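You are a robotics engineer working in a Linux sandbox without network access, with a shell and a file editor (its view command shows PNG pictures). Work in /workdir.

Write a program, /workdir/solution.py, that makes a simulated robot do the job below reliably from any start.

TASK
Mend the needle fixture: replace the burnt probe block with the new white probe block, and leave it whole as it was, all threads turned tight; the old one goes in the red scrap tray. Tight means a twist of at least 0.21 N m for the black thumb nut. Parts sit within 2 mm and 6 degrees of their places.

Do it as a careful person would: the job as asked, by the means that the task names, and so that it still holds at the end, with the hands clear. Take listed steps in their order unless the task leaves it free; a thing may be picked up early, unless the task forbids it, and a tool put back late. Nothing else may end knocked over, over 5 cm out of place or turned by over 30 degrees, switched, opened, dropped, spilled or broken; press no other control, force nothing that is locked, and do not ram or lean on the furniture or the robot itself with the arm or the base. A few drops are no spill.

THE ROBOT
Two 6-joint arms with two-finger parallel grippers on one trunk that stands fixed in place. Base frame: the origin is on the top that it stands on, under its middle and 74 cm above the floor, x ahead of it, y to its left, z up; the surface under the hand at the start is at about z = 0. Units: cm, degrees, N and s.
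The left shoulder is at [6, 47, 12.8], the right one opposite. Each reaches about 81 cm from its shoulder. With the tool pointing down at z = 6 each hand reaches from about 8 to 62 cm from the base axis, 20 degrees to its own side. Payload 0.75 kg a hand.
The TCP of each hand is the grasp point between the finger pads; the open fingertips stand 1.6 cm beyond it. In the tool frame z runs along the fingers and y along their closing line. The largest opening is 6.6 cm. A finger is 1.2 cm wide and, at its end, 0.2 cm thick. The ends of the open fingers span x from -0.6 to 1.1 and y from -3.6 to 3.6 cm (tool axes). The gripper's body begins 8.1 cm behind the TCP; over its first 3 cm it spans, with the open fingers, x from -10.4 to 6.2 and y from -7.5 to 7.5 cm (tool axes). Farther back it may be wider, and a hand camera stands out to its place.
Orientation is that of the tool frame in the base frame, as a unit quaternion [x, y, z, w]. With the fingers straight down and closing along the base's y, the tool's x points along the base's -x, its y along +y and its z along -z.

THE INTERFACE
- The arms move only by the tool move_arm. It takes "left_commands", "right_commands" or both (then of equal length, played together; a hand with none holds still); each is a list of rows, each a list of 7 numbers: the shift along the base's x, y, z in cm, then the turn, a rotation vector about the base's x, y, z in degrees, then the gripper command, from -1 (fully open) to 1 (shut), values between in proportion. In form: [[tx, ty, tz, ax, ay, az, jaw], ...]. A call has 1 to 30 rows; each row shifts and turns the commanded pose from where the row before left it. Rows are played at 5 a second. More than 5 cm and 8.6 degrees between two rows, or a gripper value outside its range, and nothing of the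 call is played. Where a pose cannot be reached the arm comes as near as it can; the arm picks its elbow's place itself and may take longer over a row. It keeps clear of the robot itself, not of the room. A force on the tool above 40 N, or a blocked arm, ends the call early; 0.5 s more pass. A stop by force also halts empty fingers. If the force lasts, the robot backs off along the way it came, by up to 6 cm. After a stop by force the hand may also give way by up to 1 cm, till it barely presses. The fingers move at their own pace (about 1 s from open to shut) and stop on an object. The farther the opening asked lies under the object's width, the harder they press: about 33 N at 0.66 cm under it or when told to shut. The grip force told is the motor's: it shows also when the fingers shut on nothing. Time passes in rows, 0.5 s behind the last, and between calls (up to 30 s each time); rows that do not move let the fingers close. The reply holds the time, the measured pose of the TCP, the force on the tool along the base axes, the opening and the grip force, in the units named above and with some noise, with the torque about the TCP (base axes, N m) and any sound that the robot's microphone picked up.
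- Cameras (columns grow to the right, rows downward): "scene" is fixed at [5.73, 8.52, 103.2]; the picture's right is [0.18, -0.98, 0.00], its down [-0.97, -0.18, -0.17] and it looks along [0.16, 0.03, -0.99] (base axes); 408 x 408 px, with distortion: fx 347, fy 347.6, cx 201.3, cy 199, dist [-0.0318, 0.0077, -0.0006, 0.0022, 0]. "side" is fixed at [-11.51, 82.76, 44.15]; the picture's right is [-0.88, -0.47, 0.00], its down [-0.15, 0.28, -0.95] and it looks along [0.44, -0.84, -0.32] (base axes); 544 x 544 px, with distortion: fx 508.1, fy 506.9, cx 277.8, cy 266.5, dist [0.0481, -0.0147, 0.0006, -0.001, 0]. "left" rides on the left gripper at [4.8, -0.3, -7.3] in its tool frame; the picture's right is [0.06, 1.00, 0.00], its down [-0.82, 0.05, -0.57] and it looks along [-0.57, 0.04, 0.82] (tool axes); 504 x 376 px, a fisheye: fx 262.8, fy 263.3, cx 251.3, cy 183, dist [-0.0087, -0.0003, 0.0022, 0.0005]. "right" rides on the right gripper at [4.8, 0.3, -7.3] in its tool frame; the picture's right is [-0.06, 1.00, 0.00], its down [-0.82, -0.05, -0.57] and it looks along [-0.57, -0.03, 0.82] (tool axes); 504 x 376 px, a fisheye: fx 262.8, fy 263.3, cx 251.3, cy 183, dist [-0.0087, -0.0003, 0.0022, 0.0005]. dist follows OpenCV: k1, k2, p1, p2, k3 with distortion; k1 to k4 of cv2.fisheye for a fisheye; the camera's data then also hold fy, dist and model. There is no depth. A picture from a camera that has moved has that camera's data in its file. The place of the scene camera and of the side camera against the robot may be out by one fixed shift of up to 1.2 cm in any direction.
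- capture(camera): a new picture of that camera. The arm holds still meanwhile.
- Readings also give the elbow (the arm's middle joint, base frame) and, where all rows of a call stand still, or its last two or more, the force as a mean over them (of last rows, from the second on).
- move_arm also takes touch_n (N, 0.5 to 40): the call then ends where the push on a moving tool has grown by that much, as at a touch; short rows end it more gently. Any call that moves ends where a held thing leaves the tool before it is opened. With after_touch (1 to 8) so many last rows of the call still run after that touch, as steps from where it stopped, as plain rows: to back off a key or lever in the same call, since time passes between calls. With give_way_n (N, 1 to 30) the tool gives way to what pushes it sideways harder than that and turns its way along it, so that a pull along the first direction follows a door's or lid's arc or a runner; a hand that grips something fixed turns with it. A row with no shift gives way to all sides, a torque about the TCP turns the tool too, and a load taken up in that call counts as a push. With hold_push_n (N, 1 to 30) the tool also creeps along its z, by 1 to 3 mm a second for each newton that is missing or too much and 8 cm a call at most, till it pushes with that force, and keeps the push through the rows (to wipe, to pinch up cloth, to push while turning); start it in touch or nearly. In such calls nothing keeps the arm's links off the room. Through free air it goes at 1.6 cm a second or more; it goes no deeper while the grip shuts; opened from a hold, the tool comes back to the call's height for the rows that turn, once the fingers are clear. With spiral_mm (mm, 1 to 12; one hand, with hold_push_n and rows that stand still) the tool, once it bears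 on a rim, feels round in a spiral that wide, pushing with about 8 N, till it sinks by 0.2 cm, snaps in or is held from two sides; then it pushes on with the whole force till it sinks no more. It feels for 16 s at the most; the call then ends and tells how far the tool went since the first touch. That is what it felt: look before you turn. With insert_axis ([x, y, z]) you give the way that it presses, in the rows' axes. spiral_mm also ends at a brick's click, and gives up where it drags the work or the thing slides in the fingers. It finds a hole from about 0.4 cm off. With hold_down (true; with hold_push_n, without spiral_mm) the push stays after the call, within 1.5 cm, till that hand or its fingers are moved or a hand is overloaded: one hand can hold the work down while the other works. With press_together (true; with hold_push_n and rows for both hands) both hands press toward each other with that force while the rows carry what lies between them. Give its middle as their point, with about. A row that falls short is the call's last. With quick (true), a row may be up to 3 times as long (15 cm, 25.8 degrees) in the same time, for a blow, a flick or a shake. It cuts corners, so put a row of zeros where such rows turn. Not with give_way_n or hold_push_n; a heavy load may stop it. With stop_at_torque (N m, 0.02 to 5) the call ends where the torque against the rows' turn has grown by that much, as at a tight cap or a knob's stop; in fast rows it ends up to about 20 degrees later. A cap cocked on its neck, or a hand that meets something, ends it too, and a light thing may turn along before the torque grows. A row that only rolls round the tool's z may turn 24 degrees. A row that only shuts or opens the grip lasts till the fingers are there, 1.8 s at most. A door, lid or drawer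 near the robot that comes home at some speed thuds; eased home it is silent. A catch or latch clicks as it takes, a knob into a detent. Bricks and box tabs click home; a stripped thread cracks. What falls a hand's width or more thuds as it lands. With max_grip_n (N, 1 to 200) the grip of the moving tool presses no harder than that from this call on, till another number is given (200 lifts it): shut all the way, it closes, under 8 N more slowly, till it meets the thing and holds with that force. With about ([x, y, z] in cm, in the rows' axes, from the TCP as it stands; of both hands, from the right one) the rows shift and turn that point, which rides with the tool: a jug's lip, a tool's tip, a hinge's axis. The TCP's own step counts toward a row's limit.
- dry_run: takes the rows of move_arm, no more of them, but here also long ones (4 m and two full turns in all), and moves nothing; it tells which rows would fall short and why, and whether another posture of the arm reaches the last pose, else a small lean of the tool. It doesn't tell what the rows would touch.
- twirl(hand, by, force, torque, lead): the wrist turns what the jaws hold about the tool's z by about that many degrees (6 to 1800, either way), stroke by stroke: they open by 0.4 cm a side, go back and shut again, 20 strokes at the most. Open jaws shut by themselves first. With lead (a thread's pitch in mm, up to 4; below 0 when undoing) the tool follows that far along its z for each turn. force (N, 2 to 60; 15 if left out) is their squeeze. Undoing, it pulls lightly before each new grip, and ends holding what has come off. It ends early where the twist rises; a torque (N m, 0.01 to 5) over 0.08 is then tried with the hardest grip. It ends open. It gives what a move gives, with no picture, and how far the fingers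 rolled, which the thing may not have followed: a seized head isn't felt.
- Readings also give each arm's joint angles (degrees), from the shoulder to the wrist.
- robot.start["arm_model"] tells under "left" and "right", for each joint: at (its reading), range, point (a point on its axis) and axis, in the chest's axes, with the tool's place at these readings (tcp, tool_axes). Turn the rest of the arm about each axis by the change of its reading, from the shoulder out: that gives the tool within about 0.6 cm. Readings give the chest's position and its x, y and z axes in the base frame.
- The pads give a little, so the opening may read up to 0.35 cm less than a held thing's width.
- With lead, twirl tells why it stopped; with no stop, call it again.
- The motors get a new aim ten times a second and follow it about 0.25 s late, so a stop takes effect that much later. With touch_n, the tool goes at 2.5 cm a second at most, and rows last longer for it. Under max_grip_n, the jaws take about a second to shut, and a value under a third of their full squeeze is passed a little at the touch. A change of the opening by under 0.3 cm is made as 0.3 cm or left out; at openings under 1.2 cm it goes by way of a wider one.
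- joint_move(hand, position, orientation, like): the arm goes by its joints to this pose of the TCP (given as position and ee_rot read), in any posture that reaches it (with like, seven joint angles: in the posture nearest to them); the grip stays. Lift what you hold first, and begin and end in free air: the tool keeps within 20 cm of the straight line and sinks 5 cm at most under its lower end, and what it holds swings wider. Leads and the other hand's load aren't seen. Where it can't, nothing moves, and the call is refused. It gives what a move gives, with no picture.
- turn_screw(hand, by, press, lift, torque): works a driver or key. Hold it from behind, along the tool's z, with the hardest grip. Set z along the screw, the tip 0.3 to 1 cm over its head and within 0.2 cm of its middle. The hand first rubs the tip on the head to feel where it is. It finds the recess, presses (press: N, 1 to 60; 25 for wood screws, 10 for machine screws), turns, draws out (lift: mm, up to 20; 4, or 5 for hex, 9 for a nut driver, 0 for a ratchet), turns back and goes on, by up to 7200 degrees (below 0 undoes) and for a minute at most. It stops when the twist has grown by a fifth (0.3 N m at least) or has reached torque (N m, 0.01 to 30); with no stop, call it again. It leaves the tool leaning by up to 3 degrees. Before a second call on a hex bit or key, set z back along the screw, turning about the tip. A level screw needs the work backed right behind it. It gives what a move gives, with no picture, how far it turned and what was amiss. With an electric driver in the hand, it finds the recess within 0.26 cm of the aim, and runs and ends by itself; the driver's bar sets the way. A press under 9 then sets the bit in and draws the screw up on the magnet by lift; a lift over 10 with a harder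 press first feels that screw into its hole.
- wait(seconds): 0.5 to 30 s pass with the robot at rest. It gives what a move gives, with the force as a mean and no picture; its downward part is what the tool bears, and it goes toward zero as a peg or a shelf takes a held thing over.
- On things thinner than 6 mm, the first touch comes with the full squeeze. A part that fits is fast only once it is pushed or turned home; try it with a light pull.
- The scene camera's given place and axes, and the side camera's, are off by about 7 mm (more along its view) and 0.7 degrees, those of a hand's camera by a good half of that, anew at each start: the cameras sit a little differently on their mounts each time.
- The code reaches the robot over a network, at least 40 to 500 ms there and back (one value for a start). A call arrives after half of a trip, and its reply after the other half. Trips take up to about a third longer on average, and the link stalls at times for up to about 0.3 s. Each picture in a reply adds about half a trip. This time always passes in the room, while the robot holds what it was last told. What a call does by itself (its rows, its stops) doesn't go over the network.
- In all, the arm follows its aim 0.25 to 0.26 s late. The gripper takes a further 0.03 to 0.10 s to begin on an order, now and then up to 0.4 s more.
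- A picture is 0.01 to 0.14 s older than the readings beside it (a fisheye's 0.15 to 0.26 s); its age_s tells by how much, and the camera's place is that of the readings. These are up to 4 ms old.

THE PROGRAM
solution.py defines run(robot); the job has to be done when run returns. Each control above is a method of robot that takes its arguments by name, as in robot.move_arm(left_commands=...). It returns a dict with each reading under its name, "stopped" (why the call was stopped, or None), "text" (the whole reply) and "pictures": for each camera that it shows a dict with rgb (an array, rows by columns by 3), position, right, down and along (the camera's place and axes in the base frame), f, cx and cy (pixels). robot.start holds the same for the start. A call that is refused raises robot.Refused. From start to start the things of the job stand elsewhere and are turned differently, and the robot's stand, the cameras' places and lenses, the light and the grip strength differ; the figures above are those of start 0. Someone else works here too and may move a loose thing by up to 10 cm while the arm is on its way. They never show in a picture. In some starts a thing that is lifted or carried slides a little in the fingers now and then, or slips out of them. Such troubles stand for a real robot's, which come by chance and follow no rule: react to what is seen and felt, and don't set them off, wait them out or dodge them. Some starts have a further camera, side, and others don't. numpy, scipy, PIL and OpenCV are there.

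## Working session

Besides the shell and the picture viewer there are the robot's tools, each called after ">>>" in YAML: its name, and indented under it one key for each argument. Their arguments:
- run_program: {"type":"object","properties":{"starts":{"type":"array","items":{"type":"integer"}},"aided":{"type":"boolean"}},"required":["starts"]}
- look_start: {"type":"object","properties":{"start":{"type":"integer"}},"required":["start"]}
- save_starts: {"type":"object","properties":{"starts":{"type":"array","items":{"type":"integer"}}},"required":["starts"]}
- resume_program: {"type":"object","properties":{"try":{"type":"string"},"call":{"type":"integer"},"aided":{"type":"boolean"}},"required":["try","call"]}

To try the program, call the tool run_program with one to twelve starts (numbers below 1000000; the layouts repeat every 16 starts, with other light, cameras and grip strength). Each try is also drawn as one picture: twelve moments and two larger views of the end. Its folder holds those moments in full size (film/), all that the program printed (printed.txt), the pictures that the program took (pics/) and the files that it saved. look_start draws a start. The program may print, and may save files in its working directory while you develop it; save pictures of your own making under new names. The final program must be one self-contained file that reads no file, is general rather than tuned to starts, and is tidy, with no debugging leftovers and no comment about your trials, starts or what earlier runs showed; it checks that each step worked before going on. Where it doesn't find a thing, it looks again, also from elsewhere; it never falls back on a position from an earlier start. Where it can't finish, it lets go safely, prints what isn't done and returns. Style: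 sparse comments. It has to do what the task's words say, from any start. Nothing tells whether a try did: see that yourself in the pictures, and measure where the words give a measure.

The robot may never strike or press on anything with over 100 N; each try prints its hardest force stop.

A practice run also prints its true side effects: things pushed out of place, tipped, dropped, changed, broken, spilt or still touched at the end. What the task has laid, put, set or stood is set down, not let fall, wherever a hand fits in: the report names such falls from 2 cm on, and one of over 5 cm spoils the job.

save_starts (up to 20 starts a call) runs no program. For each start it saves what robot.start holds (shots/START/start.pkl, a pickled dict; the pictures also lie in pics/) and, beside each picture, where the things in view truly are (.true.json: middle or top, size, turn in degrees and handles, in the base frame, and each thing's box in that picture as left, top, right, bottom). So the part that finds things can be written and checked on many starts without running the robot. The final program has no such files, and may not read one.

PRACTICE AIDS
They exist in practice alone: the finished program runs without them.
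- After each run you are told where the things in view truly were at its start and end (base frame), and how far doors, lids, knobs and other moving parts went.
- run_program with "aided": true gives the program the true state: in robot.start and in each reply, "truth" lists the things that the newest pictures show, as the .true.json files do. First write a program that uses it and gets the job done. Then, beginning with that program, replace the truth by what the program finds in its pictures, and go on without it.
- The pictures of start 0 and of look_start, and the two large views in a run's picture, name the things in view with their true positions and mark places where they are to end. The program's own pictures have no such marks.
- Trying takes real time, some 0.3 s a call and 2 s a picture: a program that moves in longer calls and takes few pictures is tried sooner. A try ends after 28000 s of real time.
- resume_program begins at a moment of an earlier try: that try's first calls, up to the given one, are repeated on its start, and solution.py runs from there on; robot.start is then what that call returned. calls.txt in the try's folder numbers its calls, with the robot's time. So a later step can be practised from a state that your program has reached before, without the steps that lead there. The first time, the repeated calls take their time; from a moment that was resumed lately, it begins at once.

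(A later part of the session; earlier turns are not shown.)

```bash
cd /workdir; cat dev/job.py
```

```text
PITCH, TRAVEL = 0.125, 0.75
# twists as read, which takes in up to 0.09 N m of the wrist's friction
TIGHT, FIRM = 0.31, 0.38
MAST_BERTH = 16
WORKPLACE = np.array([22, 0])


class Stuck(Exception):
    """The job can't be finished."""


class Part:
    """A loose part. It is 'seated' in the fixture, 'held', on the 'table', 'lost' or 'scrapped'."""

    def __init__(self, name, shape, pattern, seat, size, hold, width, state):
        self.name, self.shape, self.pattern, self.seat = name, shape, pattern, seat
        self.size, self.hold, self.width, self.state = np.array(size), hold, width, state
        self.round = size[0] == size[1]
        self.gape = min(OPENING, width + (1.2 if self.round else 1.5))
        self.pose, self.turn, self.measured = None, 0.0, False

    def outline(self):
        n = int(self.size[0]) + 1
        return np.array([[x, y, 0] for x in np.linspace(-1, 1, n) * self.size[0] for y in (-self.size[1], self.size[1])])


def hand_points(width):
    """Points on the outside of the fingers and the gripper's body, in the tool frame."""
    w = width / 2
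    side = np.array([[0.9, w + 0.3, 1.6], [-0.5, w + 0.3, 1.6], [1.3, w + 1.2, -0.6], [-1.1, w + 1.2, -0.6], [1.8, w + 2.3, -2.5],
                     [-1.8, w + 2.3, -2.5], [2.4, w + 4.2, -4], [-2.4, w + 4.2, -4]]
                    + [[x, 7.5, -8.1] for x in (-10.4, -6, -2, 2, 6.2)] + [[x, y, -8.1] for x in (-10.4, 7.5) for y in (0, 3.7)])
    return np.vstack([side, side * [1, -1, 1]])


def outside(P, box):
    """How far points lie beside and above an upright box."""
    pose, half_x, half_y, height = box
    Q = apply(inv(pose), P)
    return np.linalg.norm(np.maximum(np.abs(Q[..., :2]) - [half_x, half_y], 0), axis=-1), P[..., 2] - height


def room(P, boxes):
    """Least distance between the boxes and each set of points."""
    gaps = (outside(P, box) for box in boxes)
    return np.min([np.hypot(beside, np.maximum(above, 0)).min(-1) for beside, above in gaps], axis=0)


def placed(points, spots, yaw):
    return spots[:, None] + points @ rot([0, 0, yaw]).T


class Job:
    def __init__(self, link):
        self.link = link
        self.arms = [Arm(link, hand) for hand in ('left', 'right')]
        for arm in self.arms:
            f = arm.calibrate(View(link.start['pictures'][arm.hand]))
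            note('calibrate', f.count, f.share)
        self.arm = None
        pocket = flat(0, 0, POCKET_FLOOR, 0)
        self.nuts = [Part('thumb nut', nut_shape(), NUT_PATTERN, flat(end * STUD_X, 0, NUT_SEAT, 0), (1.5, 1.5, 1.6), 2.2, 2.87, 'seated')
                     for end in (-1, 1)]
        self.plate = Part('guide plate', add_plate(Shape(), 0), PLATE_PATTERN, flat(0, 0, BASE_TOP, 0), (10, 2.7, 2.6), 3.3, 5.35, 'seated')
        self.old = Part('burnt block', block_shape(), BURNT_PATTERN, pocket, (1.8, 1.3, 4.1), 3.3, 2.5, 'seated')
        self.new = Part('white block', block_shape(), WHITE_PATTERN, pocket, (1.8, 1.3, 4.1), 3.3, 2.5, 'lost')
        self.parts = self.nuts + [self.plate, self.old, self.new]
        self.fixture = self.tray = self.table = None
        self.scene_shift = np.zeros(3)
        self.undisturbed, self.loosened = set(), False

    # Moving about

    def obstacles(self, but=None):
        boxes = [(np.eye(4), 4.5, 4.5, 9), (np.eye(4), 2.5, 2.5, 100)]
        if self.fixture is not None:
            boxes += [(level(self.fixture), 11, 5.2, 3.3), (level(self.fixture), 10.3, 2.7, 8)]
        if self.tray is not None and but != 'tray':
            boxes.append((self.tray, 6.5, 5, 4.5 if self.old.state == 'scrapped' else 2.8))
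        return boxes + [(level(p.pose), *p.size) for p in self.parts if p.state == 'table' and p is not but]

    def clear_height(self, T):
        """The least height at which the hand and its load pass over everything at this place."""
        arm = self.arm
        points = hand_points(arm.width)
        if arm.held:
            points = np.vstack([points, apply(arm.in_hand, arm.held.outline())])
        P = apply(T, points)
        rises = [1.8 - P[:, 2].min()]
        for box in self.obstacles()[2:]:
            beside, above = outside(P, box)
            rises += list(1.0 - above[beside < 2])
        return T[2, 3] + max(rises)

    def travel(self, goal):
        """Goes to a pose over the things on the table and round the camera mast."""
        arm = self.arm
        goal, here = arm.within_reach(goal), arm.pose

        def outward(T):
            T = T.copy()
            T[:2, 3] *= max(1, MAST_BERTH / np.linalg.norm(T[:2, 3]))
            return T

        path = [here] + arm.line(goal, 2.5)
        if np.linalg.norm(gap(goal, here) * [1, 1, 0, 0, 0, 15]) > 5:
            path = [here] + [outward(T) for T in path] + [goal]
        need = np.array([max(T[2, 3], self.clear_height(T)) for T in path])
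        xy = np.array([T[:2, 3] for T in path])
        heights = (need - 1.5 * np.linalg.norm(xy[:, None] - xy, axis=2)).max(1)
        path = [here] + [raised(T, z - T[2, 3]) for T, z in zip(path, heights)] + [goal]
        fine = []
        for A, B in zip(path, path[1:]):
            d = gap(B, A)
            n = int(np.ceil(np.linalg.norm(d * [1, 1, 1.5, 19, 19, 19]) / 3.6 - 0.02))
            fine += [pose_of(B[:3, :3], B[:3, 3] - d[:3] * k / n) for k in range(n - 1, -1, -1)]
        if fine:
            arm.follow(fine)

    def park(self):
        if self.arm:
            self.travel(self.arm.facing([28, self.arm.side * 43, 17]))
        self.arm = None

    def use(self, arm):
        if self.arm not in (None, arm):
            self.park()
        self.arm = arm
        return arm

    def nearest(self, T):
        return min(self.arms, key=lambda arm: arm.distance(T[:3, 3]))

    # Looking

    def scene(self):
        """Takes the hands out of the way and looks from above."""
        self.park()
        view = View(self.link.capture(camera='scene')['pictures']['scene'])
        return view, flat(*self.scene_shift, 0) @ view.given

    def scene_search(self, view, eye, part):
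        bare = BareTable(view, eye)
        found = [(T, score, bare.around(T[:3, 3], 4.5)) for T, score in search(view, eye, part.pattern, WORKPLACE, 42, keep=8)]
        found = [f for f in found if not self.taken(f[0], part) and (part is self.plate or f[2] > 0.3)]
        return [f[0] for f in sorted(found, key=lambda f: -f[1] - 0.5 * f[2])]

    def sweep(self, pattern):
        """Yields what the hands' cameras find of a pattern, all over the table."""
        for x, y in ((24, 27), (22, 9), (10, 24), (22, -9), (24, -27), (10, -24)):
            arm = self.use(self.nearest(flat(x, y, 0, 0)))
            self.travel(arm.facing([x, y, 17]))
            sight = Sight(arm)
            yield from (T for T, score in search(sight.view, sight.eye, pattern, np.array([x, y]), 14, sight.mask, 1) if score > 0.4)

    def spot(self, pattern, name, picture):
        found = search(*picture, pattern, WORKPLACE, 42)
        pose = found[0][0] if found else next(self.sweep(pattern), None)
        if pose is None:
            raise Snag(f'the {name} is not to be seen')
        return pose

    def taken(self, T, part):
        """Whether something else is known to stand at this place."""
        return any(outside(T[:3, 3], box)[0] == 0 for box in self.obstacles(part))

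    def survey(self):
        for arm in self.arms:
            self.use(arm)
        view, eye = self.scene()
        self.fixture = self.spot(SHUT_PATTERN, 'fixture', (view, eye))
        self.tray = self.spot(TRAY_PATTERN, 'scrap tray', (view, eye))
        from_above = self.fixture
        for arm in sorted(self.arms, key=lambda arm: -arm.distance(self.fixture[:3, 3])):
            self.use(arm)
            self.study_fixture()
        shift = np.r_[self.fixture[:2, 3] - from_above[:2, 3], 0]
        if np.linalg.norm(shift) < 4:
            self.scene_shift = self.scene_shift + shift
            self.tray, eye = flat(*shift, 0) @ self.tray, flat(*shift, 0) @ eye
        self.table = BareTable(view, eye)
        for T in self.scene_search(view, eye, self.new)[:1]:
            self.new.pose, self.new.state = T, 'table'
        note('survey', self.fixture, self.tray, self.new.pose, self.scene_shift)

    def study_fixture(self):
        """Looks at the fixture from a few places, which also shows how the arm's readings are off."""
        arm, seen = self.arm, 0
        for back, z, roll in ((3, 16, 0), (10, 12, 25), (6, 19, -30), (0, 14, 70)):
            p = self.fixture[:3, 3]
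            way = arm.bearing(p)
            self.travel(arm.facing([p[0] - back * np.cos(way), p[1] - back * np.sin(way), z], roll))
            seen += self.see_fixture(Sight(arm))
            if seen == 2:
                return
        if not seen:
            self.fixture = self.spot(SHUT_PATTERN if self.plate.state == 'seated' else OPEN_PATTERN, 'fixture', self.scene())
            self.use(arm)
            raise Snag('the fixture was not where it was expected')

    def occluders(self, sight):
        arm = sight.arm
        return [(arm.held.shape, inv(arm.mount) @ arm.in_hand)] if arm.held else []

    def see_fixture(self, sight):
        arm, shut = sight.arm, self.plate.state == 'seated'
        known = arm.cov is not None
        sigma = [0.7, 0.7, 0.1, 0.004, 0.004, 0.05] if known else [2, 2, 2, 0.08, 0.08, 0.1]
        shape = fixture_shape(shut, self.loosened)

        def guesses():
            if known:
                yield self.fixture
            for T, _ in search(sight.view, sight.eye, SHUT_PATTERN if shut else OPEN_PATTERN, self.fixture[:2, 3], 13, sight.mask, 2):
                yield T

        for guess in guesses():
            f = locate(sight.view, shape, inv(sight.eye) @ guess, sigma, sight.mask, self.occluders(sight), 16 if known else 30)
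            if f.share > 0.65 and f.count > (40 if known else 80):
                moved = np.abs(gap(sight.eye @ f.pose, self.fixture)[[0, 1, 5]] * [1, 1, 20]).max() > 2
                e = arm.learn(f.pose, arm.hand in self.undisturbed and not moved)
                self.undisturbed.add(arm.hand)
                self.fixture = sight.eye @ f.pose
                note('see', f.count, f.share, dg(e), self.fixture, f.spread[:3])
                return True
            note('SEE FAILED', f.count, f.share)
        return False

    def look_at_fixture(self):
        sight = Sight(self.arm)
        if self.arm.held:
            self.see_held(sight)
        if not self.see_fixture(sight):
            raise Snag('the fixture is not in sight')
        return sight

    def see_held(self, sight):
        """Measures how the load sits in the fingers."""
        arm, part = sight.arm, sight.arm.held
        if abs(arm.width - part.width) > 0.45:
            raise Snag(f'the {part.name} is not in the fingers')
        guess, pivot = inv(arm.mount) @ arm.in_hand, (0, 0, part.hold - 1)
        pitch = 0.06 if part is self.plate else 0.001
        f = locate(sight.view, part.shape, guess, [0.4, 0.2, 0.4, 0.001, pitch, 0.004], sight.mask, reach=16, pivot=pivot)
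        if f.share < 0.8:
            tipped = locate(sight.view, part.shape, guess, [0.6, 0.3, 0.6, 0.02, 0.2, 0.02], sight.mask, reach=24, pivot=pivot)
            note('tipped', f.share, tipped.share)
            f = tipped if tipped.share > f.share + 0.1 else f
        note('held', f.count, f.share, dg(gap(inv(arm.mount @ f.pose), downward([0, 0, part.hold], part.turn))))
        if f.share < 0.6:
            raise Snag(f'the {part.name} has shifted in the fingers')
        arm.in_hand = arm.mount @ f.pose

    def see_seated(self, sight, part, rises):
        """Where a part sits against its seat on the fixture, or None where it isn't seen there."""
        seat = inv(sight.eye) @ self.fixture @ part.seat
        sigma = [0.12, 0.12, 1.5, 0.002, 0.002, 0.002] if part.round else [0.15, 0.15, 1.5, 0.02, 0.02, 0.02]
        fits = [fit(sight.view, part.shape, seat, sigma, sight.mask, reaches=(6, 4, 3, 2, 2), start=seat @ flat(0, 0, z, 0))
                for z in rises]
        f = max(fits, key=lambda f: f.count * f.share)
        note('seated', f.count, f.share, dg(gap(inv(seat) @ f.pose, np.eye(4))))
        return (inv(seat) @ f.pose)[:3, 3] if f.share > 0.55 and f.count > 20 else None

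    def see_loose(self, sight, part):
        """Looks for a part on the table round where it was last known, and updates its pose."""
        view, eye = sight.view, sight.eye
        found = search(view, eye, part.pattern, part.pose[:2, 3], 14, sight.mask, 4)
        found.sort(key=lambda c: 0.01 * np.linalg.norm(c[0][:2, 3] - part.pose[:2, 3]) - c[1])
        for T, score in [(part.pose, 0)] * part.measured + found:
            if self.taken(T, part):
                continue
            if T is part.pose:
                yaws = [yaw_of(T)]
            elif part is self.plate:
                yaws = [yaw_of(part.pose) + wrap(2 * (yaw_of(T) - yaw_of(part.pose))) / 2]
            else:
                yaws = [0] if part.round else yaw_of(part.pose) + turns(180, 22.5)
            sigma = [1.5, 1.5, 0.4, 0.025, 0.025, 0.01 if part.round else 0.3]
            fits = []
            for yaw in yaws:
                fits.append(locate(view, part.shape, inv(eye) @ flat(*T[:2, 3], 0, yaw), sigma, sight.mask, reach=16))
                if fits[-1].share > 0.9:
                    break
            f = max(fits, key=lambda f: f.share * f.count)
            note('loose', part.name, score, f.count, f.share, eye @ f.pose)
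            if f.share > 0.7 and f.count > 30:
                P = eye @ f.pose
                part.pose, part.state, part.measured = flat(*P[:3, 3], yaw_of(P)), 'table', True
                return True
        return False

    def find(self, part):
        """Looks for a part from ever farther away."""
        part.state = 'lost'

        def guesses():
            if part.pose is not None:
                yield from ((part.pose, roll) for roll in (0, 120, -120))
            yield from ((T, 0) for T in self.scene_search(*self.scene(), part)[:3])
            yield from ((T, 0) for T in self.sweep(part.pattern) if not self.taken(T, part))

        for T, roll in guesses():
            part.pose, part.measured = T, False
            arm = self.use(self.arm if self.arm and self.arm.reaches(T[:3, 3]) else self.nearest(T))
            self.travel(arm.facing([*T[:2, 3], 15], roll))
            if self.see_loose(Sight(arm), part):
                return
        raise Snag(f'the {part.name} is not to be seen')

    def see_tray(self):
        arm = self.arm
        sight = Sight(arm)
        self.see_held(sight)
        found = search(sight.view, sight.eye, TRAY_PATTERN, self.tray[:2, 3], 13, sight.mask, 1)
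        note('tray', *(found[0] if found else ()))
        if not found:
            self.tray = self.spot(TRAY_PATTERN, 'scrap tray', self.scene())
            self.use(arm)
            raise Snag('the tray was not where it was expected')
        self.tray = found[0][0]

    # Taking up and setting down
< truncated lines 323-416 >
... def take(self, part, arm):
        self.bring_near(part, arm)
        if part.state != 'held':
            self.use(arm)
            self.pick(part)

    def sink(self, goal, rest, wiggle=0.0):
        """Lowers the load in light steps, circling a little where it stalls; tells how far above `rest` it stays."""
        arm = self.arm
        above, stalls, step = arm.pose[2, 3] - goal[2, 3], 0, 0.75
        while stalls < (4 if wiggle else 2):
            depth = max(above - (0.45 if stalls else step), rest - 0.4)
            path = arm.line(raised(goal, depth), 0.3)
            if stalls and wiggle:
                path += [flat(*wiggle * stalls * np.array([np.cos(a), np.sin(a)]), 0, 0) @ path[-1] for a in turns(450, 45)] + path[-1:] * 2
            arm.follow(path, False)
            was, above = above, arm.pose[2, 3] - goal[2, 3]
            note('sink', stalls, depth, dg(gap(arm.pose, goal)), arm.force)
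            if above < rest + 0.22 and depth < rest - 0.2:
                break
            stalls, step = (stalls + 1, 0.75) if above > (was + depth) / 2 - 0.03 else (0, 1.0)
        return above - rest

    def let_go(self, state):
        arm, part = self.arm, self.arm.held
        part.pose, part.state, part.measured = level(arm.pose @ arm.in_hand), state, True
        arm.held = None
        arm.grip(part.gape)
        arm.move(raised(arm.pose, part.size[2] + 3.2 - part.hold), 1.0)

    def put(self, spot):
        arm, part = self.arm, self.arm.held
        self.travel(raised(spot, 2.5) @ inv(arm.in_hand))
        self.see_held(Sight(arm))
        arm.settle(raised(spot, 1) @ inv(arm.in_hand), 0.4, 0.5, 1.5, 2)
        if self.sink(spot @ inv(arm.in_hand), 0) > 0.8:
            self.table.block(spot[:2, 3], 5)
            raise Snag(f'something is in the way of the {part.name}')
        self.let_go('table')
        if not self.see_loose(Sight(arm), part):
            part.state = 'lost'

    # The steps of the job

    def over_seat(self, part, rise, roll=None):
        """Brings the hand over a part's seat and looks at the fixture."""
        arm = self.arm
        if roll is None:
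            part.turn = min(turns(360, 180), key=lambda turn: abs(arm.roll(self.fixture @ downward([0, 0, 0], turn))))
        for z in (13.5, part.seat[2, 3] + part.hold + rise):
            p = apply(self.fixture, [part.seat[0, 3], 0, z])
            self.travel(downward(p, yaw_of(self.fixture) + part.turn) if roll is None else arm.facing(p, roll))
            if z == 13.5 and not self.see_fixture(Sight(arm)):
                self.study_fixture()
                raise Snag('the fixture was not in sight')
        return self.look_at_fixture()

    def centre_on(self, nut, offset):
        arm = self.arm
        goal = downward(apply(self.fixture @ nut.seat, offset + nut.hold * Z), heading(arm.pose))
        arm.settle(goal, 0.12, 0.25, 0.9, 3)
        note('centre', dg(gap(arm.pose, goal)), np.degrees(arm.slack))

    def see_nut(self, nut, about=None):
        rises = (0, 0.4, 0.8) if about is None else (about, about - 0.25, about + 0.25)
        offset = self.see_seated(self.look_at_fixture(), nut, rises)
        if offset is None:
            raise Snag('the nut is not to be seen on its stud')
        return offset

    def turn_nut(self, nut, to, force=25, **options):
        self.undisturbed.clear()
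        self.loosened = True
        stopped = self.arm.stroke(to, 0, max_grip_n=force, **options)
        note('turned', stopped, self.arm.force, self.arm.twist, self.arm.width, np.degrees(self.arm.joints[5]))
        if abs(self.arm.width - nut.width) > 0.45:
            raise Snag('the fingers missed the nut')
        return stopped

    def wind_back(self, nut, to):
        """Lets the nut go and turns the hand back, high enough to pass over the needles."""
        arm = self.arm
        arm.move(downward(arm.pose[:3, 3] + 1.1 * Z, heading(arm.pose)), 0.6, width=nut.gape)
        arm.stroke(to)

    def unscrew(self, nut):
        if nut.state == 'seated':
            arm = self.use(self.nearest(self.fixture @ nut.seat))
            arm.grip(nut.gape)
            self.over_seat(nut, 2.6, -ROLL)
            offset, free = self.see_nut(nut), 0
            for _ in range(16):
                self.centre_on(nut, offset)
                self.turn_nut(nut, ROLL)
                free += offset[2] > TRAVEL - 0.14
                if free >= 2:
                    break
                self.wind_back(nut, -ROLL)
                offset = self.see_nut(nut, offset[2] + 0.1)
            else:
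                raise Snag('the nut does not come undone')
            nut.turn = heading(arm.pose) - yaw_of(self.fixture)
            self.lift_out(nut, 1.8)
        self.set_aside(nut)

    def lift_out(self, part, by):
        arm = self.arm
        self.hold(part)
        self.undisturbed.clear()
        start = arm.pose
        for rise in np.arange(0.9, by + 0.1, 0.9):
            arm.move(raised(start, rise), 0.45)
            note('lift', arm.pose[2, 3] - start[2, 3], arm.force)
            if arm.force[2] < -13:
                arm.move(start, 0.45, False)
                arm.held, part.state = None, 'seated'
                raise Snag(f'the {part.name} is still fast')
        self.see_held(Sight(arm))

    def set_aside(self, part):
        if part.state == 'lost':
            self.find(part)
        if part.state == 'held':
            self.put(self.free_spot(part, [self.arm]))

    def take_out(self, part, by):
        arm = self.use(self.nearest(self.fixture))
        arm.grip(part.gape)
        self.over_seat(part, 2.2)
        for rise in (1.2, 0):
            arm.settle(self.fixture @ part.seat @ downward([0, 0, part.hold + rise], part.turn), 0.1, 0.2, 1, 4)
            if rise:
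                self.look_at_fixture()
        self.close_on(part, 30)
        self.lift_out(part, by)

    def remove_plate(self):
        if self.plate.state == 'seated':
            self.take_out(self.plate, 5.4)
        self.set_aside(self.plate)

    def tray_spot(self, arm):
        """The best pose in the tray for the burnt block from this arm, or None."""
        options = []
        for x in np.linspace(-2.7, 2.7, 5):
            for y in (-1.3, 0, 1.3):
                for turn in turns(360, 90):
                    T = self.tray @ downward([x, y, self.old.hold + 0.4], turn)
                    space = room(apply(T, hand_points(self.old.gape)), self.obstacles('tray'))
                    if arm.reaches(T[:3, 3] + 5 * Z) and abs(arm.roll(T)) < 2.6 and space > 1 and T[0, 3] + arm.side * T[1, 3] > 0:
                        options.append((np.hypot(x, 2 * y) + 0.5 * abs(arm.roll(T) - arm.roll(arm.pose)) + 2 * max(4 - space, 0), T))
        return min(options, key=lambda o: o[0])[1] if options else None

    def scrap_old(self):
        part = self.old
        if part.state == 'seated':
            self.take_out(part, 2.7)
        first = self.arm or self.nearest(self.tray)
        arm = first if self.tray_spot(first) is not None else self.nearest(self.tray)
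        self.take(part, arm)
        for z in (10.5, 7.8, 7.8, 7.8):
            goal = self.tray_spot(arm)
            if goal is None:
                raise Snag('the tray is out of reach')
            self.travel(raised(goal, z - goal[2, 3]))
            self.see_tray()
            inside = np.abs(apply(inv(self.tray), arm.pose[:3, 3])[:2]) < [3.4, 1.9]
            if z < 10 and inside.all():
                break
        else:
            raise Snag('the hand did not come to rest over the tray')
        goal = level(arm.pose @ arm.in_hand) @ inv(arm.in_hand)
        arm.move(raised(goal, 1.8), 0.8)
        if self.sink(goal, 0.4) > 0.8:
            raise Snag('the burnt block did not reach the floor of the tray')
        self.let_go('scrapped')

    def seat_goal(self, part, rise):
        """The hand's pose that holds the load this far above its seat."""
        arm = self.arm
        target = self.fixture @ part.seat @ flat(0, 0, rise, 0)
        if part.round:
            return target @ flat(0, 0, 0, yaw_of(inv(target) @ arm.pose @ arm.in_hand)) @ inv(arm.in_hand)
        goals = [target @ flat(0, 0, 0, a) @ inv(arm.in_hand) for a in turns(360, 180)]
        if part is self.plate and abs(arm.roll(goals[0])) < 2.8:
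            return goals[0]
        return min(goals, key=lambda T: abs(arm.roll(T)))

    def misfit(self, part):
        """How far the load's lower end lies beside its seat, and how far above."""
        P = inv(self.fixture @ part.seat) @ self.arm.pose @ self.arm.in_hand
        ends = np.array([[k * (0 if part.round else 0.88 * part.size[0]), 0, 0] for k in (-1, 1)])
        there = apply(P, ends * np.sign(P[0, 0]))
        return np.linalg.norm((there - ends)[:, :2], axis=1).max(), P[2, 3]

    def line_up(self, part, rise, off):
        arm = self.arm
        for _ in range(6):
            goal = self.seat_goal(part, rise)
            arm.settle(goal, 0.6 * off, 0.2, 0.45 if part is self.plate else 0.9, 3)
            if part is self.plate:
                self.see_held(Sight(arm))
            else:
                self.look_at_fixture()
            beside, above = self.misfit(part)
            note('line up', beside, above, dg(gap(arm.pose, self.seat_goal(part, rise))))
            if beside < off and abs(above - rise) < 0.3:
                return

    def insert(self, part, entry, rest):
        """Lowers the load onto its seat, which it meets at the height `entry` and where it stops at `rest`."""
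        arm = self.arm
        for _ in range(4):
            self.line_up(part, entry + 0.35, 0.1)
            self.undisturbed.clear()
            left = self.sink(self.seat_goal(part, 0), rest, 0.14)
            truth(arm)
            if left < 0.3:
                return
            arm.move(self.seat_goal(part, entry + 0.8), 0.7)
        raise Snag(f'the {part.name} does not go onto its seat')

    def check_seated(self, part):
        offset = self.see_seated(self.look_at_fixture(), part, (0, 0.5, 1.0))
        if offset is None or offset[2] > 0.22:
            raise Snag(f'the {part.name} does not sit home')

    def fit_new(self):
        part = self.new
        if part.state == 'seated':
            self.take_out(part, 2.7)
        self.take(part, self.nearest(self.fixture))
        self.travel(self.seat_goal(part, 5))
        self.look_at_fixture()
        self.line_up(part, 3.2, 0.3)
        self.insert(part, BASE_TOP - POCKET_FLOOR, 0)
        self.let_go('seated')
        self.check_seated(part)

    def fit_plate(self):
        part = self.plate
        if part.state == 'seated':
            self.take_out(part, 5.4)
        self.take(part, self.nearest(self.fixture))
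        # the plate hides the fixture once it is over it
        self.travel(self.fixture @ flat(0, -7.5, 0, 0) @ inv(self.fixture) @ self.seat_goal(part, 5.2))
        self.look_at_fixture()
        self.travel(self.seat_goal(part, 5.2))
        self.insert(part, STUD_TOP - BASE_TOP, 0)
        self.let_go('seated')
        self.check_seated(part)

    def tighten(self, nut, near):
        """One clockwise stroke, in small steps from where the twist rises; tells the greatest twist read."""
        arm, peak = self.arm, 0
        force = 200 if near else 25
        while arm.wrist > 8 - ROLL and self.turn_nut(nut, -ROLL, force, step=10 if near else 23, stop_at_torque=0.12):
            for k in range(9):
                if arm.wrist < -ROLL or (k > 2 and peak < 0.15):
                    break
                self.turn_nut(nut, arm.wrist - 5, 200, step=2.5)
                peak = max(peak, arm.twist)
                if peak > FIRM:
                    break
            if peak > 0.15:
                break
        return peak

    def screw_on(self, nut):
        arm = self.nearest(self.fixture @ nut.seat)
        if nut.state == 'seated':
            self.use(arm).grip(nut.gape)
            self.over_seat(nut, 2.6, ROLL)
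        else:
            self.take(nut, arm)
            self.travel(arm.facing(apply(self.fixture @ nut.seat, [0, 0, nut.hold + 4]), ROLL))
            self.look_at_fixture()
            self.insert(nut, STUD_TOP - NUT_SEAT, TRAVEL)
            arm.held, nut.state = None, 'seated'
            self.turn_nut(nut, -ROLL)
            self.wind_back(nut, ROLL)
        offset = self.see_nut(nut)
        for _ in range(14):
            self.centre_on(nut, offset)
            peak = self.tighten(nut, offset[2] < 0.2)
            truth(arm)
            self.wind_back(nut, ROLL)
            offset = self.see_nut(nut, max(offset[2] - 0.1, 0))
            if peak > TIGHT and offset[2] > 0.2:
                self.unscrew(nut)
                raise Snag('the nut seized before it was down')
            if peak > TIGHT:
                print(f'nut tightened to {peak:.2f} N m as read')
                return
        raise Snag('the nut does not come tight')

    def fetch_new(self):
        self.bring_near(self.new, self.nearest(self.fixture))

    def steps(self):
        return ([('find the fixture and the tray', self.survey), ('find the white block', self.fetch_new)]
                + [('undo a nut', self.unscrew, nut) for nut in self.nuts]
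                + [('lift the plate off', self.remove_plate), ('scrap the burnt block', self.scrap_old),
                   ('fit the white block', self.fit_new), ('put the plate back', self.fit_plate)]
                + [('tighten a nut', self.screw_on, nut) for nut in self.nuts])

    # When something goes wrong

    def recover(self):
        """Gets the hand clear and finds out what became of its load."""
        arm = self.arm
        if arm is None:
            return
        part = arm.held
        if part and abs(arm.width - part.width) > 0.45:
            arm.held, part.state, part.pose = None, 'lost', level(arm.pose @ arm.in_hand)
            self.undisturbed.clear()
        if not arm.held and arm.jaw > 0.9:
            arm.grip(max(arm.width + 1.2, 4))
        arm.move(downward([*arm.pose[:2, 3], max(arm.pose[2, 3], 12)], heading(arm.pose)), 1.0)
        if part and not arm.held and room(part.pose[None, :3, 3], self.obstacles()[2:3]) < 1:
            self.over_seat(part, 5, 0 if part.round else None)
            if self.see_seated(self.look_at_fixture(), part, (0, 0.4, 0.8)) is not None:
                part.state = 'seated'

    def attempt(self, step, *args):
        for tries in range(6):
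            try:
                if tries:
                    self.recover()
                step(*args)
                return True
            except (Snag, self.link.Refused) as snag:
                print(snag)
                note('SNAG', snag)
                truth(self.arm or self.arms[0])
            except Stuck as stuck:
                print(stuck)
                break
        return False

    def withdraw(self):
        if self.arm and self.arm.held:
            self.set_aside(self.arm.held)
        self.park()
```

```bash
cd /workdir; sed -n 320,418p dev/job.py
```

```text
        self.tray = found[0][0]

    # Taking up and setting down

    def free_spot(self, part, arms):
        """A pose on the bare table for the part, where these arms have room to grip it."""
        here = self.arm.pose @ self.arm.in_hand
        spots = np.array([[x, y, 0] for x in np.arange(4, 40, 1.0) for y in np.arange(-38, 38, 1.0)])
        spots = spots[np.all([arm.reaches(spots + 12 * Z) & (arm.distance(spots) > 24) for arm in arms], 0)]
        boxes, best = self.obstacles(), (np.inf, None)
        cost = 0.1 * np.linalg.norm(spots[:, :2] - here[:2, 3], axis=1) + np.maximum(spots[:, 0] - self.fixture[0, 3] + 3, 0)
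        cost += np.maximum(MAST_BERTH - np.linalg.norm(spots, axis=1), 0)
        if len(arms) == 1:
            cost += 10 * np.all([arm.distance(spots) < 60 for arm in self.arms], 0)
        hand = apply(downward([0, 0, part.hold], part.turn), hand_points(part.gape + 0.6))
        for turn in np.radians(np.arange(-90, 91, 15)):
            yaw = yaw_of(here) + turn
            foot = placed(part.outline(), spots, yaw)
            wide = placed(part.outline() * (1 + 2.5 / part.size) * [1, 1, 0], spots, yaw)
            space = np.minimum(room(foot, boxes), room(placed(hand, spots, yaw), boxes) + 0.5)
            roll = np.abs(wrap(yaw + part.turn - self.arm.bearing(spots)))
            total = cost + abs(turn) + 3 * np.maximum(4.5 - space, 0) ** 2 + 25 * (1 - self.table.at(wide).mean(1))
            total[(space < 1) | (roll > 2.4)] = np.inf
            if total.min() < best[0]:
                best = total.min(), flat(*spots[total.argmin()], yaw)
        if best[1] is None:
            raise Stuck(f'there is no room on the table for the {part.name}')
        note('spot', part.name, best[0], best[1])
        return best[1]

    def grasp(self, arm, part):
        """The hand's pose and turn for taking a part off the table, or None where this arm can't."""
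        if not arm.reaches(part.pose[:3, 3] + 7 * Z):
            return None
        p = part.pose[:3, 3]
        toward = -arm.shoulder @ (p[:2] - arm.shoulder) / arm.distance(p) ** 2
        if np.linalg.norm(arm.shoulder + np.clip(toward, 0, 1) * (p[:2] - arm.shoulder)) < 8:
            return None
        options = []
        for turn in heading(arm.pose) - yaw_of(part.pose) + turns(360, 30) if part.round else part.turn + turns(360, 180):
            T = part.pose @ downward([0, 0, part.hold], turn)
            space = room(apply(T, hand_points(part.gape)), self.obstacles(part))
            cost = abs(arm.roll(T) - arm.roll(arm.pose)) + 4 * max(2 - space, 0)
            if abs(arm.roll(T)) < 2.85:
                options.append((cost + 20 * (part is self.plate and turn != part.turn), turn, T))
        return min(options, key=lambda o: o[0])[1:]

    def close_on(self, part, force=25):
        arm = self.arm
        arm.grip(0, max_grip_n=force)
        if abs(arm.width - part.width) > 0.45:
            raise Snag(f'the fingers missed the {part.name}')
        self.hold(part)

    def hold(self, part):
        self.arm.held, self.arm.in_hand, part.state = part, inv(downward([0, 0, part.hold], part.turn)), 'held'

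    def pick(self, part):
        arm = self.arm
        arm.grip(min(OPENING, part.gape + 0.7))
        stages = [(12.5 - part.hold, 2.5), (part.size[2] + 2.3 - part.hold, 0.35), (0, 0.25)]
        stage, near = 0, False
        for _ in range(9):
            grasp = self.grasp(arm, part)
            if grasp is None:
                raise Snag(f'the {part.name} is out of reach')
            part.turn, goal = grasp
            rise, allowed = stages[stage]
            if not near:
                self.travel(raised(goal, rise))
            if stage:
                arm.settle(raised(goal, rise), 0.15, 0.15 if stage == 2 else 0.4, 1.5, 3)
            if not self.see_loose(Sight(arm), part):
                part.state = 'lost'
                raise Snag(f'the {part.name} is not where it was')
            e = gap(part.pose @ downward([0, 0, part.hold], part.turn), arm.pose)
            miss = np.hypot(*e[:2]) + (0 if part.round else 2 * abs(e[5]))
            near = miss < (1.5 if stage < 2 else 0.8)
            if miss < allowed and stage == 2:
                self.close_on(part, 30)
                arm.move(raised(arm.pose, 2), 0.7)
                self.see_held(Sight(arm))
                return
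            stage = stage + 1 if miss < allowed else stage if near else min(stage, 1)
        raise Snag(f'the hand did not come to rest at the {part.name}')

    def bring_near(self, part, arm):
        """Has the other hand pass a part over by way of the table, where it is too far off for this one."""
        if part.state == 'lost':
            self.find(part)
        if part.state == 'table' and self.grasp(arm, part) is None:
            self.use(next(other for other in self.arms if other is not arm))
            self.pick(part)
        if part.state == 'held' and arm.held is not part:
            self.put(self.free_spot(part, self.arms))

    def take(self, part, arm):
        self.bring_near(part, arm)
        if part.state != 'held':
```

```bash
cd /workdir; cat dev/arm.py dev/kin.py
```

```text
# how far each joint's command has to lead before friction lets it move
SLACK = np.radians([0.12, 0.9, 0.25, 0.12, 0.17, 0.15])
FINE = np.radians([0.05, 0.15, 0.15, 0.2, 0.2, 0.25])
OPENING = 6.6
ROLL = 160


class Snag(Exception):
    """A step went wrong and may be tried again."""


def read_pose(reply, hand):
    return pose_of(Rot.from_quat(reply[hand + '_ee_rot']).as_matrix(), reply[hand + '_position'])


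class Sight:
    """A hand camera's picture with its place and the fingers masked."""

    def __init__(self, arm):
        self.view = View(arm.link.capture(camera=arm.hand)['pictures'][arm.hand])
        self.mask = finger_mask(self.view, inv(arm.mount), arm.width)
        self.arm = arm

    @property
    def eye(self):
        return self.arm.pose @ self.arm.mount


class Arm:
    """One arm: keeps track of its commanded pose and of how far its readings lie from the truth."""

    def __init__(self, link, hand):
        self.link, self.hand = link, hand
        self.chain = Chain(link.start, hand)
        self.shoulder = self.chain.point[0, :2]
        self.side, self.sense = np.sign(self.shoulder[1]), np.sign(self.chain.axis[5, 2])
        self.bias, self.cov, self.anchor = np.zeros(6), None, None
        read = read_pose(link.start, hand)
        plumb = downward(read[:3, 3], 0)
        self.aim = self.chain.solve(pose_of(rot(0.7 * gap(plumb, read)[3:]) @ plumb[:3, :3], read[:3, 3]), self.joints)
        self.lead, self.slack, self.way = self.aim - self.joints, SLACK, np.zeros(6)
        self.doubt = np.array([np.diag(np.square([0.02, 0.35 * s])) for s in SLACK])
        self.jaw = -1.0
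        self.mount = self.given_mount = inv(read) @ View(link.start['pictures'][hand]).given
        self.held = self.in_hand = None

    @property
    def joints(self):
        seed = np.radians(self.link.last[self.hand + '_joint angles'])[self.chain.keep]
        return self.chain.solve(read_pose(self.link.last, self.hand), seed)

    @property
    def pose(self):
        return self.chain.forward(self.joints + self.bias)

    @property
    def width(self):
        return self.link.last[self.hand + '_width']

    @property
    def force(self):
        return np.array(self.link.last[self.hand + '_contact_force'])

    @property
    def twist(self):
        return self.link.last[self.hand + '_ft_torque'][2]

    @property
    def wrist(self):
        return self.sense * np.degrees(self.aim[5])

    def distance(self, p):
        return np.linalg.norm(p[..., :2] - self.shoulder, axis=-1)

    def bearing(self, p):
        return np.arctan2(p[..., 1] - self.shoulder[1], p[..., 0] - self.shoulder[0])

    def roll(self, T):
        return wrap(heading(T) - self.bearing(T[:3, 3]))

    def facing(self, p, roll=0):
        return downward(p, self.bearing(np.asarray(p)) + np.radians(roll))

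    @staticmethod
    def span(z):
        """How far from the shoulder the hand works well, pointing down at this height."""
        return np.sqrt(59.5 ** 2 - (z + 7.65) ** 2)

    def reaches(self, p):
        return (self.distance(p) < self.span(p[..., 2])) & (self.distance(p) > 19) & (np.abs(self.bearing(p)) < 1.75)

    def within_reach(self, T):
        T, d = T.copy(), self.distance(T[:3, 3])
        T[:2, 3] = self.shoulder + (T[:2, 3] - self.shoulder) * np.clip(d, 18, self.span(T[2, 3]) + 0.5) / d
        return T

    def send(self, rows, **options):
        """Plays rows of shift, turn and jaw; tells whether a rising twist ended them."""
        rows = [[float(x) for x in row] for row in rows]
        for i in range(0, len(rows), 30):
            stopped = self.link.move_arm(**{self.hand + '_commands': rows[i:i + 30]}, **options)['stopped']
            if stopped:
                self.aim, self.way = self.joints, np.zeros(6)
                if 'torque grew' not in stopped:
                    raise Snag(stopped)
                return True
        return False

    def line(self, goal, step):
        """Poses from here to the goal, turning the way round that the wrist allows."""
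        here = self.pose
        now = self.sense * (self.joints[5] + self.bias[5])
        spin = np.clip(self.roll(goal), -2.95, 2.95) - now + self.bearing(goal[:3, 3]) - self.bearing(here[:3, 3])
        spin += np.clip(wrap(heading(goal) - heading(here) - spin), -0.15, 0.15)
        tilt = rotvec(goal[:3, :3] @ (rot([0, 0, wrap(heading(goal) - heading(here))]) @ here[:3, :3]).T)
        shift = goal[:3, 3] - here[:3, 3]
        n = max(2, int(np.ceil(max(np.linalg.norm(shift) / step, np.degrees(abs(spin) + np.linalg.norm(tilt)) / 7.5))))
        return [pose_of(rot(tilt * s) @ rot([0, 0, spin * s]) @ here[:3, :3], here[:3, 3] + shift * s)
                for s in np.arange(1, n + 1) / n]

    def follow(self, path, free=True, width=None):
        start = self.joints
        q, aim, way, rows = start, self.aim, self.way, [] if width is None else [self.set_jaw(width)]
        for k, T in enumerate(path):
            ahead = self.chain.solve(self.within_reach(T), q + self.bias) - self.bias
            way = np.where(np.abs(ahead - q) * len(path) > FINE, np.sign(ahead - q), way)
            q = ahead
            new = q + self.lead + (way if k else (way + self.way) / 2) * self.slack
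            new = np.clip(new, *(self.chain.range.T + [[0.03], [-0.03]]))
            d = gap(self.chain.forward(new), self.chain.forward(aim))
            d[3:] = np.degrees(d[3:])
            m = int(max(np.linalg.norm(d[:3]) / 4.9, np.linalg.norm(d[3:]) / 8.5)) + 1
            rows += [[*(d / m), self.jaw]] * m
            aim = new
        self.send(rows + [[0] * 6 + [self.jaw]])
        self.aim, self.way = aim, way
        if free:
            self.adapt(np.abs(self.joints - start)[1:3].sum())

    def adapt(self, travel):
        """Kalman update, joint by joint, of the command's steady lead and of the friction's slack."""
        self.doubt += np.diag([np.radians(0.12) ** 2 + (0.012 * travel) ** 2, np.radians(0.015) ** 2])
        H = np.c_[np.ones(6), self.way]
        PH = np.einsum('jab,jb->ja', self.doubt, H)
        K = PH / ((H * PH).sum(1) + np.radians(0.18) ** 2)[:, None]
        miss = self.aim - self.joints - self.lead - self.way * self.slack
        self.lead, self.slack = self.lead + K[:, 0] * miss, np.clip(self.slack + K[:, 1] * miss, 0.4 * SLACK, 2 * SLACK)
        self.doubt -= K[:, :, None] * PH[:, None]

    def move(self, goal, step=2.5, free=True, width=None):
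        self.follow(self.line(goal, step), free, width)

    def settle(self, goal, off=0.08, rise=0.2, turn=0.8, tries=5):
        for _ in range(tries):
            e = gap(goal, self.pose)
            if np.hypot(*e[:2]) < off and abs(e[2]) < rise and np.degrees(np.linalg.norm(e[3:])) < turn:
                break
            self.move(goal, 1.2)

    def set_jaw(self, width):
        self.jaw = float(np.clip(1 - 2 * width / OPENING, -1, 1))
        return [0] * 6 + [self.jaw]

    def grip(self, width, **options):
        self.send([self.set_jaw(width)] * 2, **options)

    def stroke(self, to, width=None, step=23, **options):
        """Sets the fingers, then turns the last joint alone to an angle, anticlockwise from above."""
        angle = (to - self.wrist) * self.sense
        n = max(1, int(np.ceil(abs(angle) / step)))
        rows = [] if width is None else [self.set_jaw(width)]
        rows += [[0, 0, 0, *(self.chain.jacobian(self.aim)[1][3:, 5] * angle / n), self.jaw]] * n
        stopped = self.send(rows, **options)
        if not stopped:
            self.aim[5] += np.radians(angle)
        return stopped

    def calibrate(self, view):
        """Finds the camera's true place on the hand from the fingers' edges."""
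        T0, shape = inv(self.given_mount), finger_shape(self.width)
        sigma = np.r_[[0.35] * 3, [np.radians(0.25)] * 3]
        starts = [s for dz in (-0.5, 0, 0.5) for s in best_shifts(view, shape, T0 @ flat(0, 0, dz, 0), reach=24, keep=1)]
        f = max((fit(view, shape, T0, sigma, pivot=self.given_mount[:3, 3], start=s) for s in starts), key=lambda f: f.count)
        self.mount = inv(f.pose)
        return f

    def learn(self, seen, still):
        """Kalman update of the joint offsets from a sight of the fixture, which stands level on the table."""
        q = self.joints
        T, J = self.chain.jacobian(q + self.bias)
        fixture = T @ self.mount @ seen
        if self.cov is None:
            self.cov = np.diag(np.square(np.r_[np.zeros(6), 1.5, 1.5, np.radians(2)]))
            self.cov[:6, :6] = np.linalg.inv(np.diag(np.radians([1.5, 1.2, 1.5, 3, 3, 4]) ** -2.0) + J[:3].T @ J[:3] / 0.6 ** 2)
            self.anchor = np.array([*fixture[:2, 3], yaw_of(fixture)])
        elif not still:
            self.cov[6:, 6:] += np.diag(np.square([3, 3, 0.2]))
            self.anchor = np.array([*fixture[:2, 3], yaw_of(fixture)])
        measured = flat(*self.anchor[:2], 0, self.anchor[2]) @ inv(seen) @ inv(self.mount)
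        lever = T[:3, 3] - [*self.anchor[:2], 0]
        H = np.c_[J, -np.r_[X, 0, 0, 0], -np.r_[Y, 0, 0, 0], -np.r_[np.cross(Z, lever), Z]]
        noise = np.diag(np.square(np.r_[[0.12] * 3, np.radians([0.3] * 3)]))
        K = self.cov @ H.T @ np.linalg.inv(H @ self.cov @ H.T + noise)
        e = gap(measured, T)
        self.cov = self.cov - K @ H @ self.cov
        self.bias, self.anchor = self.bias + (K @ e)[:6], self.anchor + (K @ e)[6:]
        return e
def pose_of(R, p):
    T = np.eye(4)
    T[:3, :3], T[:3, 3] = R, p
    return T

def inv(T):
    return pose_of(T[:3, :3].T, -T[:3, :3].T @ T[:3, 3])

def rot(v):
    return cv2.Rodrigues(np.asarray(v, float))[0]

def rotvec(R):
    return Rot.from_matrix(R).as_rotvec()

def apply(T, P):
    return np.asarray(P, float) @ T[:3, :3].T + T[:3, 3]

def gap(A, B):
    return np.r_[A[:3, 3] - B[:3, 3], rotvec(A[:3, :3] @ B[:3, :3].T)]

def flat(x, y, z, yaw):
    return pose_of(rot([0, 0, yaw]), [x, y, z])

def downward(p, yaw):
    return pose_of(rot([0, 0, yaw]) @ np.diag([-1., 1, -1]), p)

def yaw_of(T):
    return np.arctan2(T[1, 0], T[0, 0])

def heading(T):
    return np.arctan2(-T[0, 1], T[1, 1])

def wrap(a):
    return (a + np.pi) % (2 * np.pi) - np.pi

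def lean(T):
    return np.degrees(np.arcsin(min(1, np.hypot(*T[:2, 2]))))

def level(T):
    return flat(*T[:2, 3], 0, yaw_of(T))

def raised(T, by):
    return flat(0, 0, by, 0) @ T

class Chain:
    def __init__(self, start, hand):
        m = start['arm_model'][hand]
        keep = [i for i, a in enumerate(m['axis']) if np.any(a)]
        self.keep = keep
        chest = np.array(start['chest position'])
        self.at = np.radians(m['at'])[keep]
        self.range = np.radians(m['range'])[keep]
        self.point = np.array(m['point'])[keep] + chest
        self.axis = np.array(m['axis'])[keep]
        self.axis /= np.linalg.norm(self.axis, axis=1)[:, None]
        self.tool = pose_of(Rot.from_matrix(np.array(m['tool_axes']).T).as_matrix(), np.array(m['tcp']) + chest)

    def frames(self, q):
        T, pts, axes = np.eye(4), [], []
        for p, a, d in zip(self.point, self.axis, q - self.at):
            pts.append(apply(T, p))
            axes.append(T[:3, :3] @ a)
            R = rot(a * d)
            T = T @ pose_of(R, p - R @ p)
        return T @ self.tool, np.array(pts), np.array(axes)

    def forward(self, q):
        return self.frames(q)[0]

    def jacobian(self, q):
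        T, pts, axes = self.frames(q)
        return T, np.vstack([np.cross(axes, T[:3, 3] - pts).T, axes.T])

    def solve(self, T, q):
        q = np.array(q, float)
        for _ in range(40):
            F, J = self.jacobian(q)
            e = gap(T, F)
            if np.abs(e * [1, 1, 1, 30, 30, 30]).max() < 1e-3:
                break
            J, e = J * np.c_[[1, 1, 1, 30, 30, 30]], e * [1, 1, 1, 30, 30, 30]
            d = np.linalg.solve(J.T @ J + 0.05 * np.eye(6), J.T @ e)
            q += d * min(1, 0.4 / np.abs(d).max())
        return q
```

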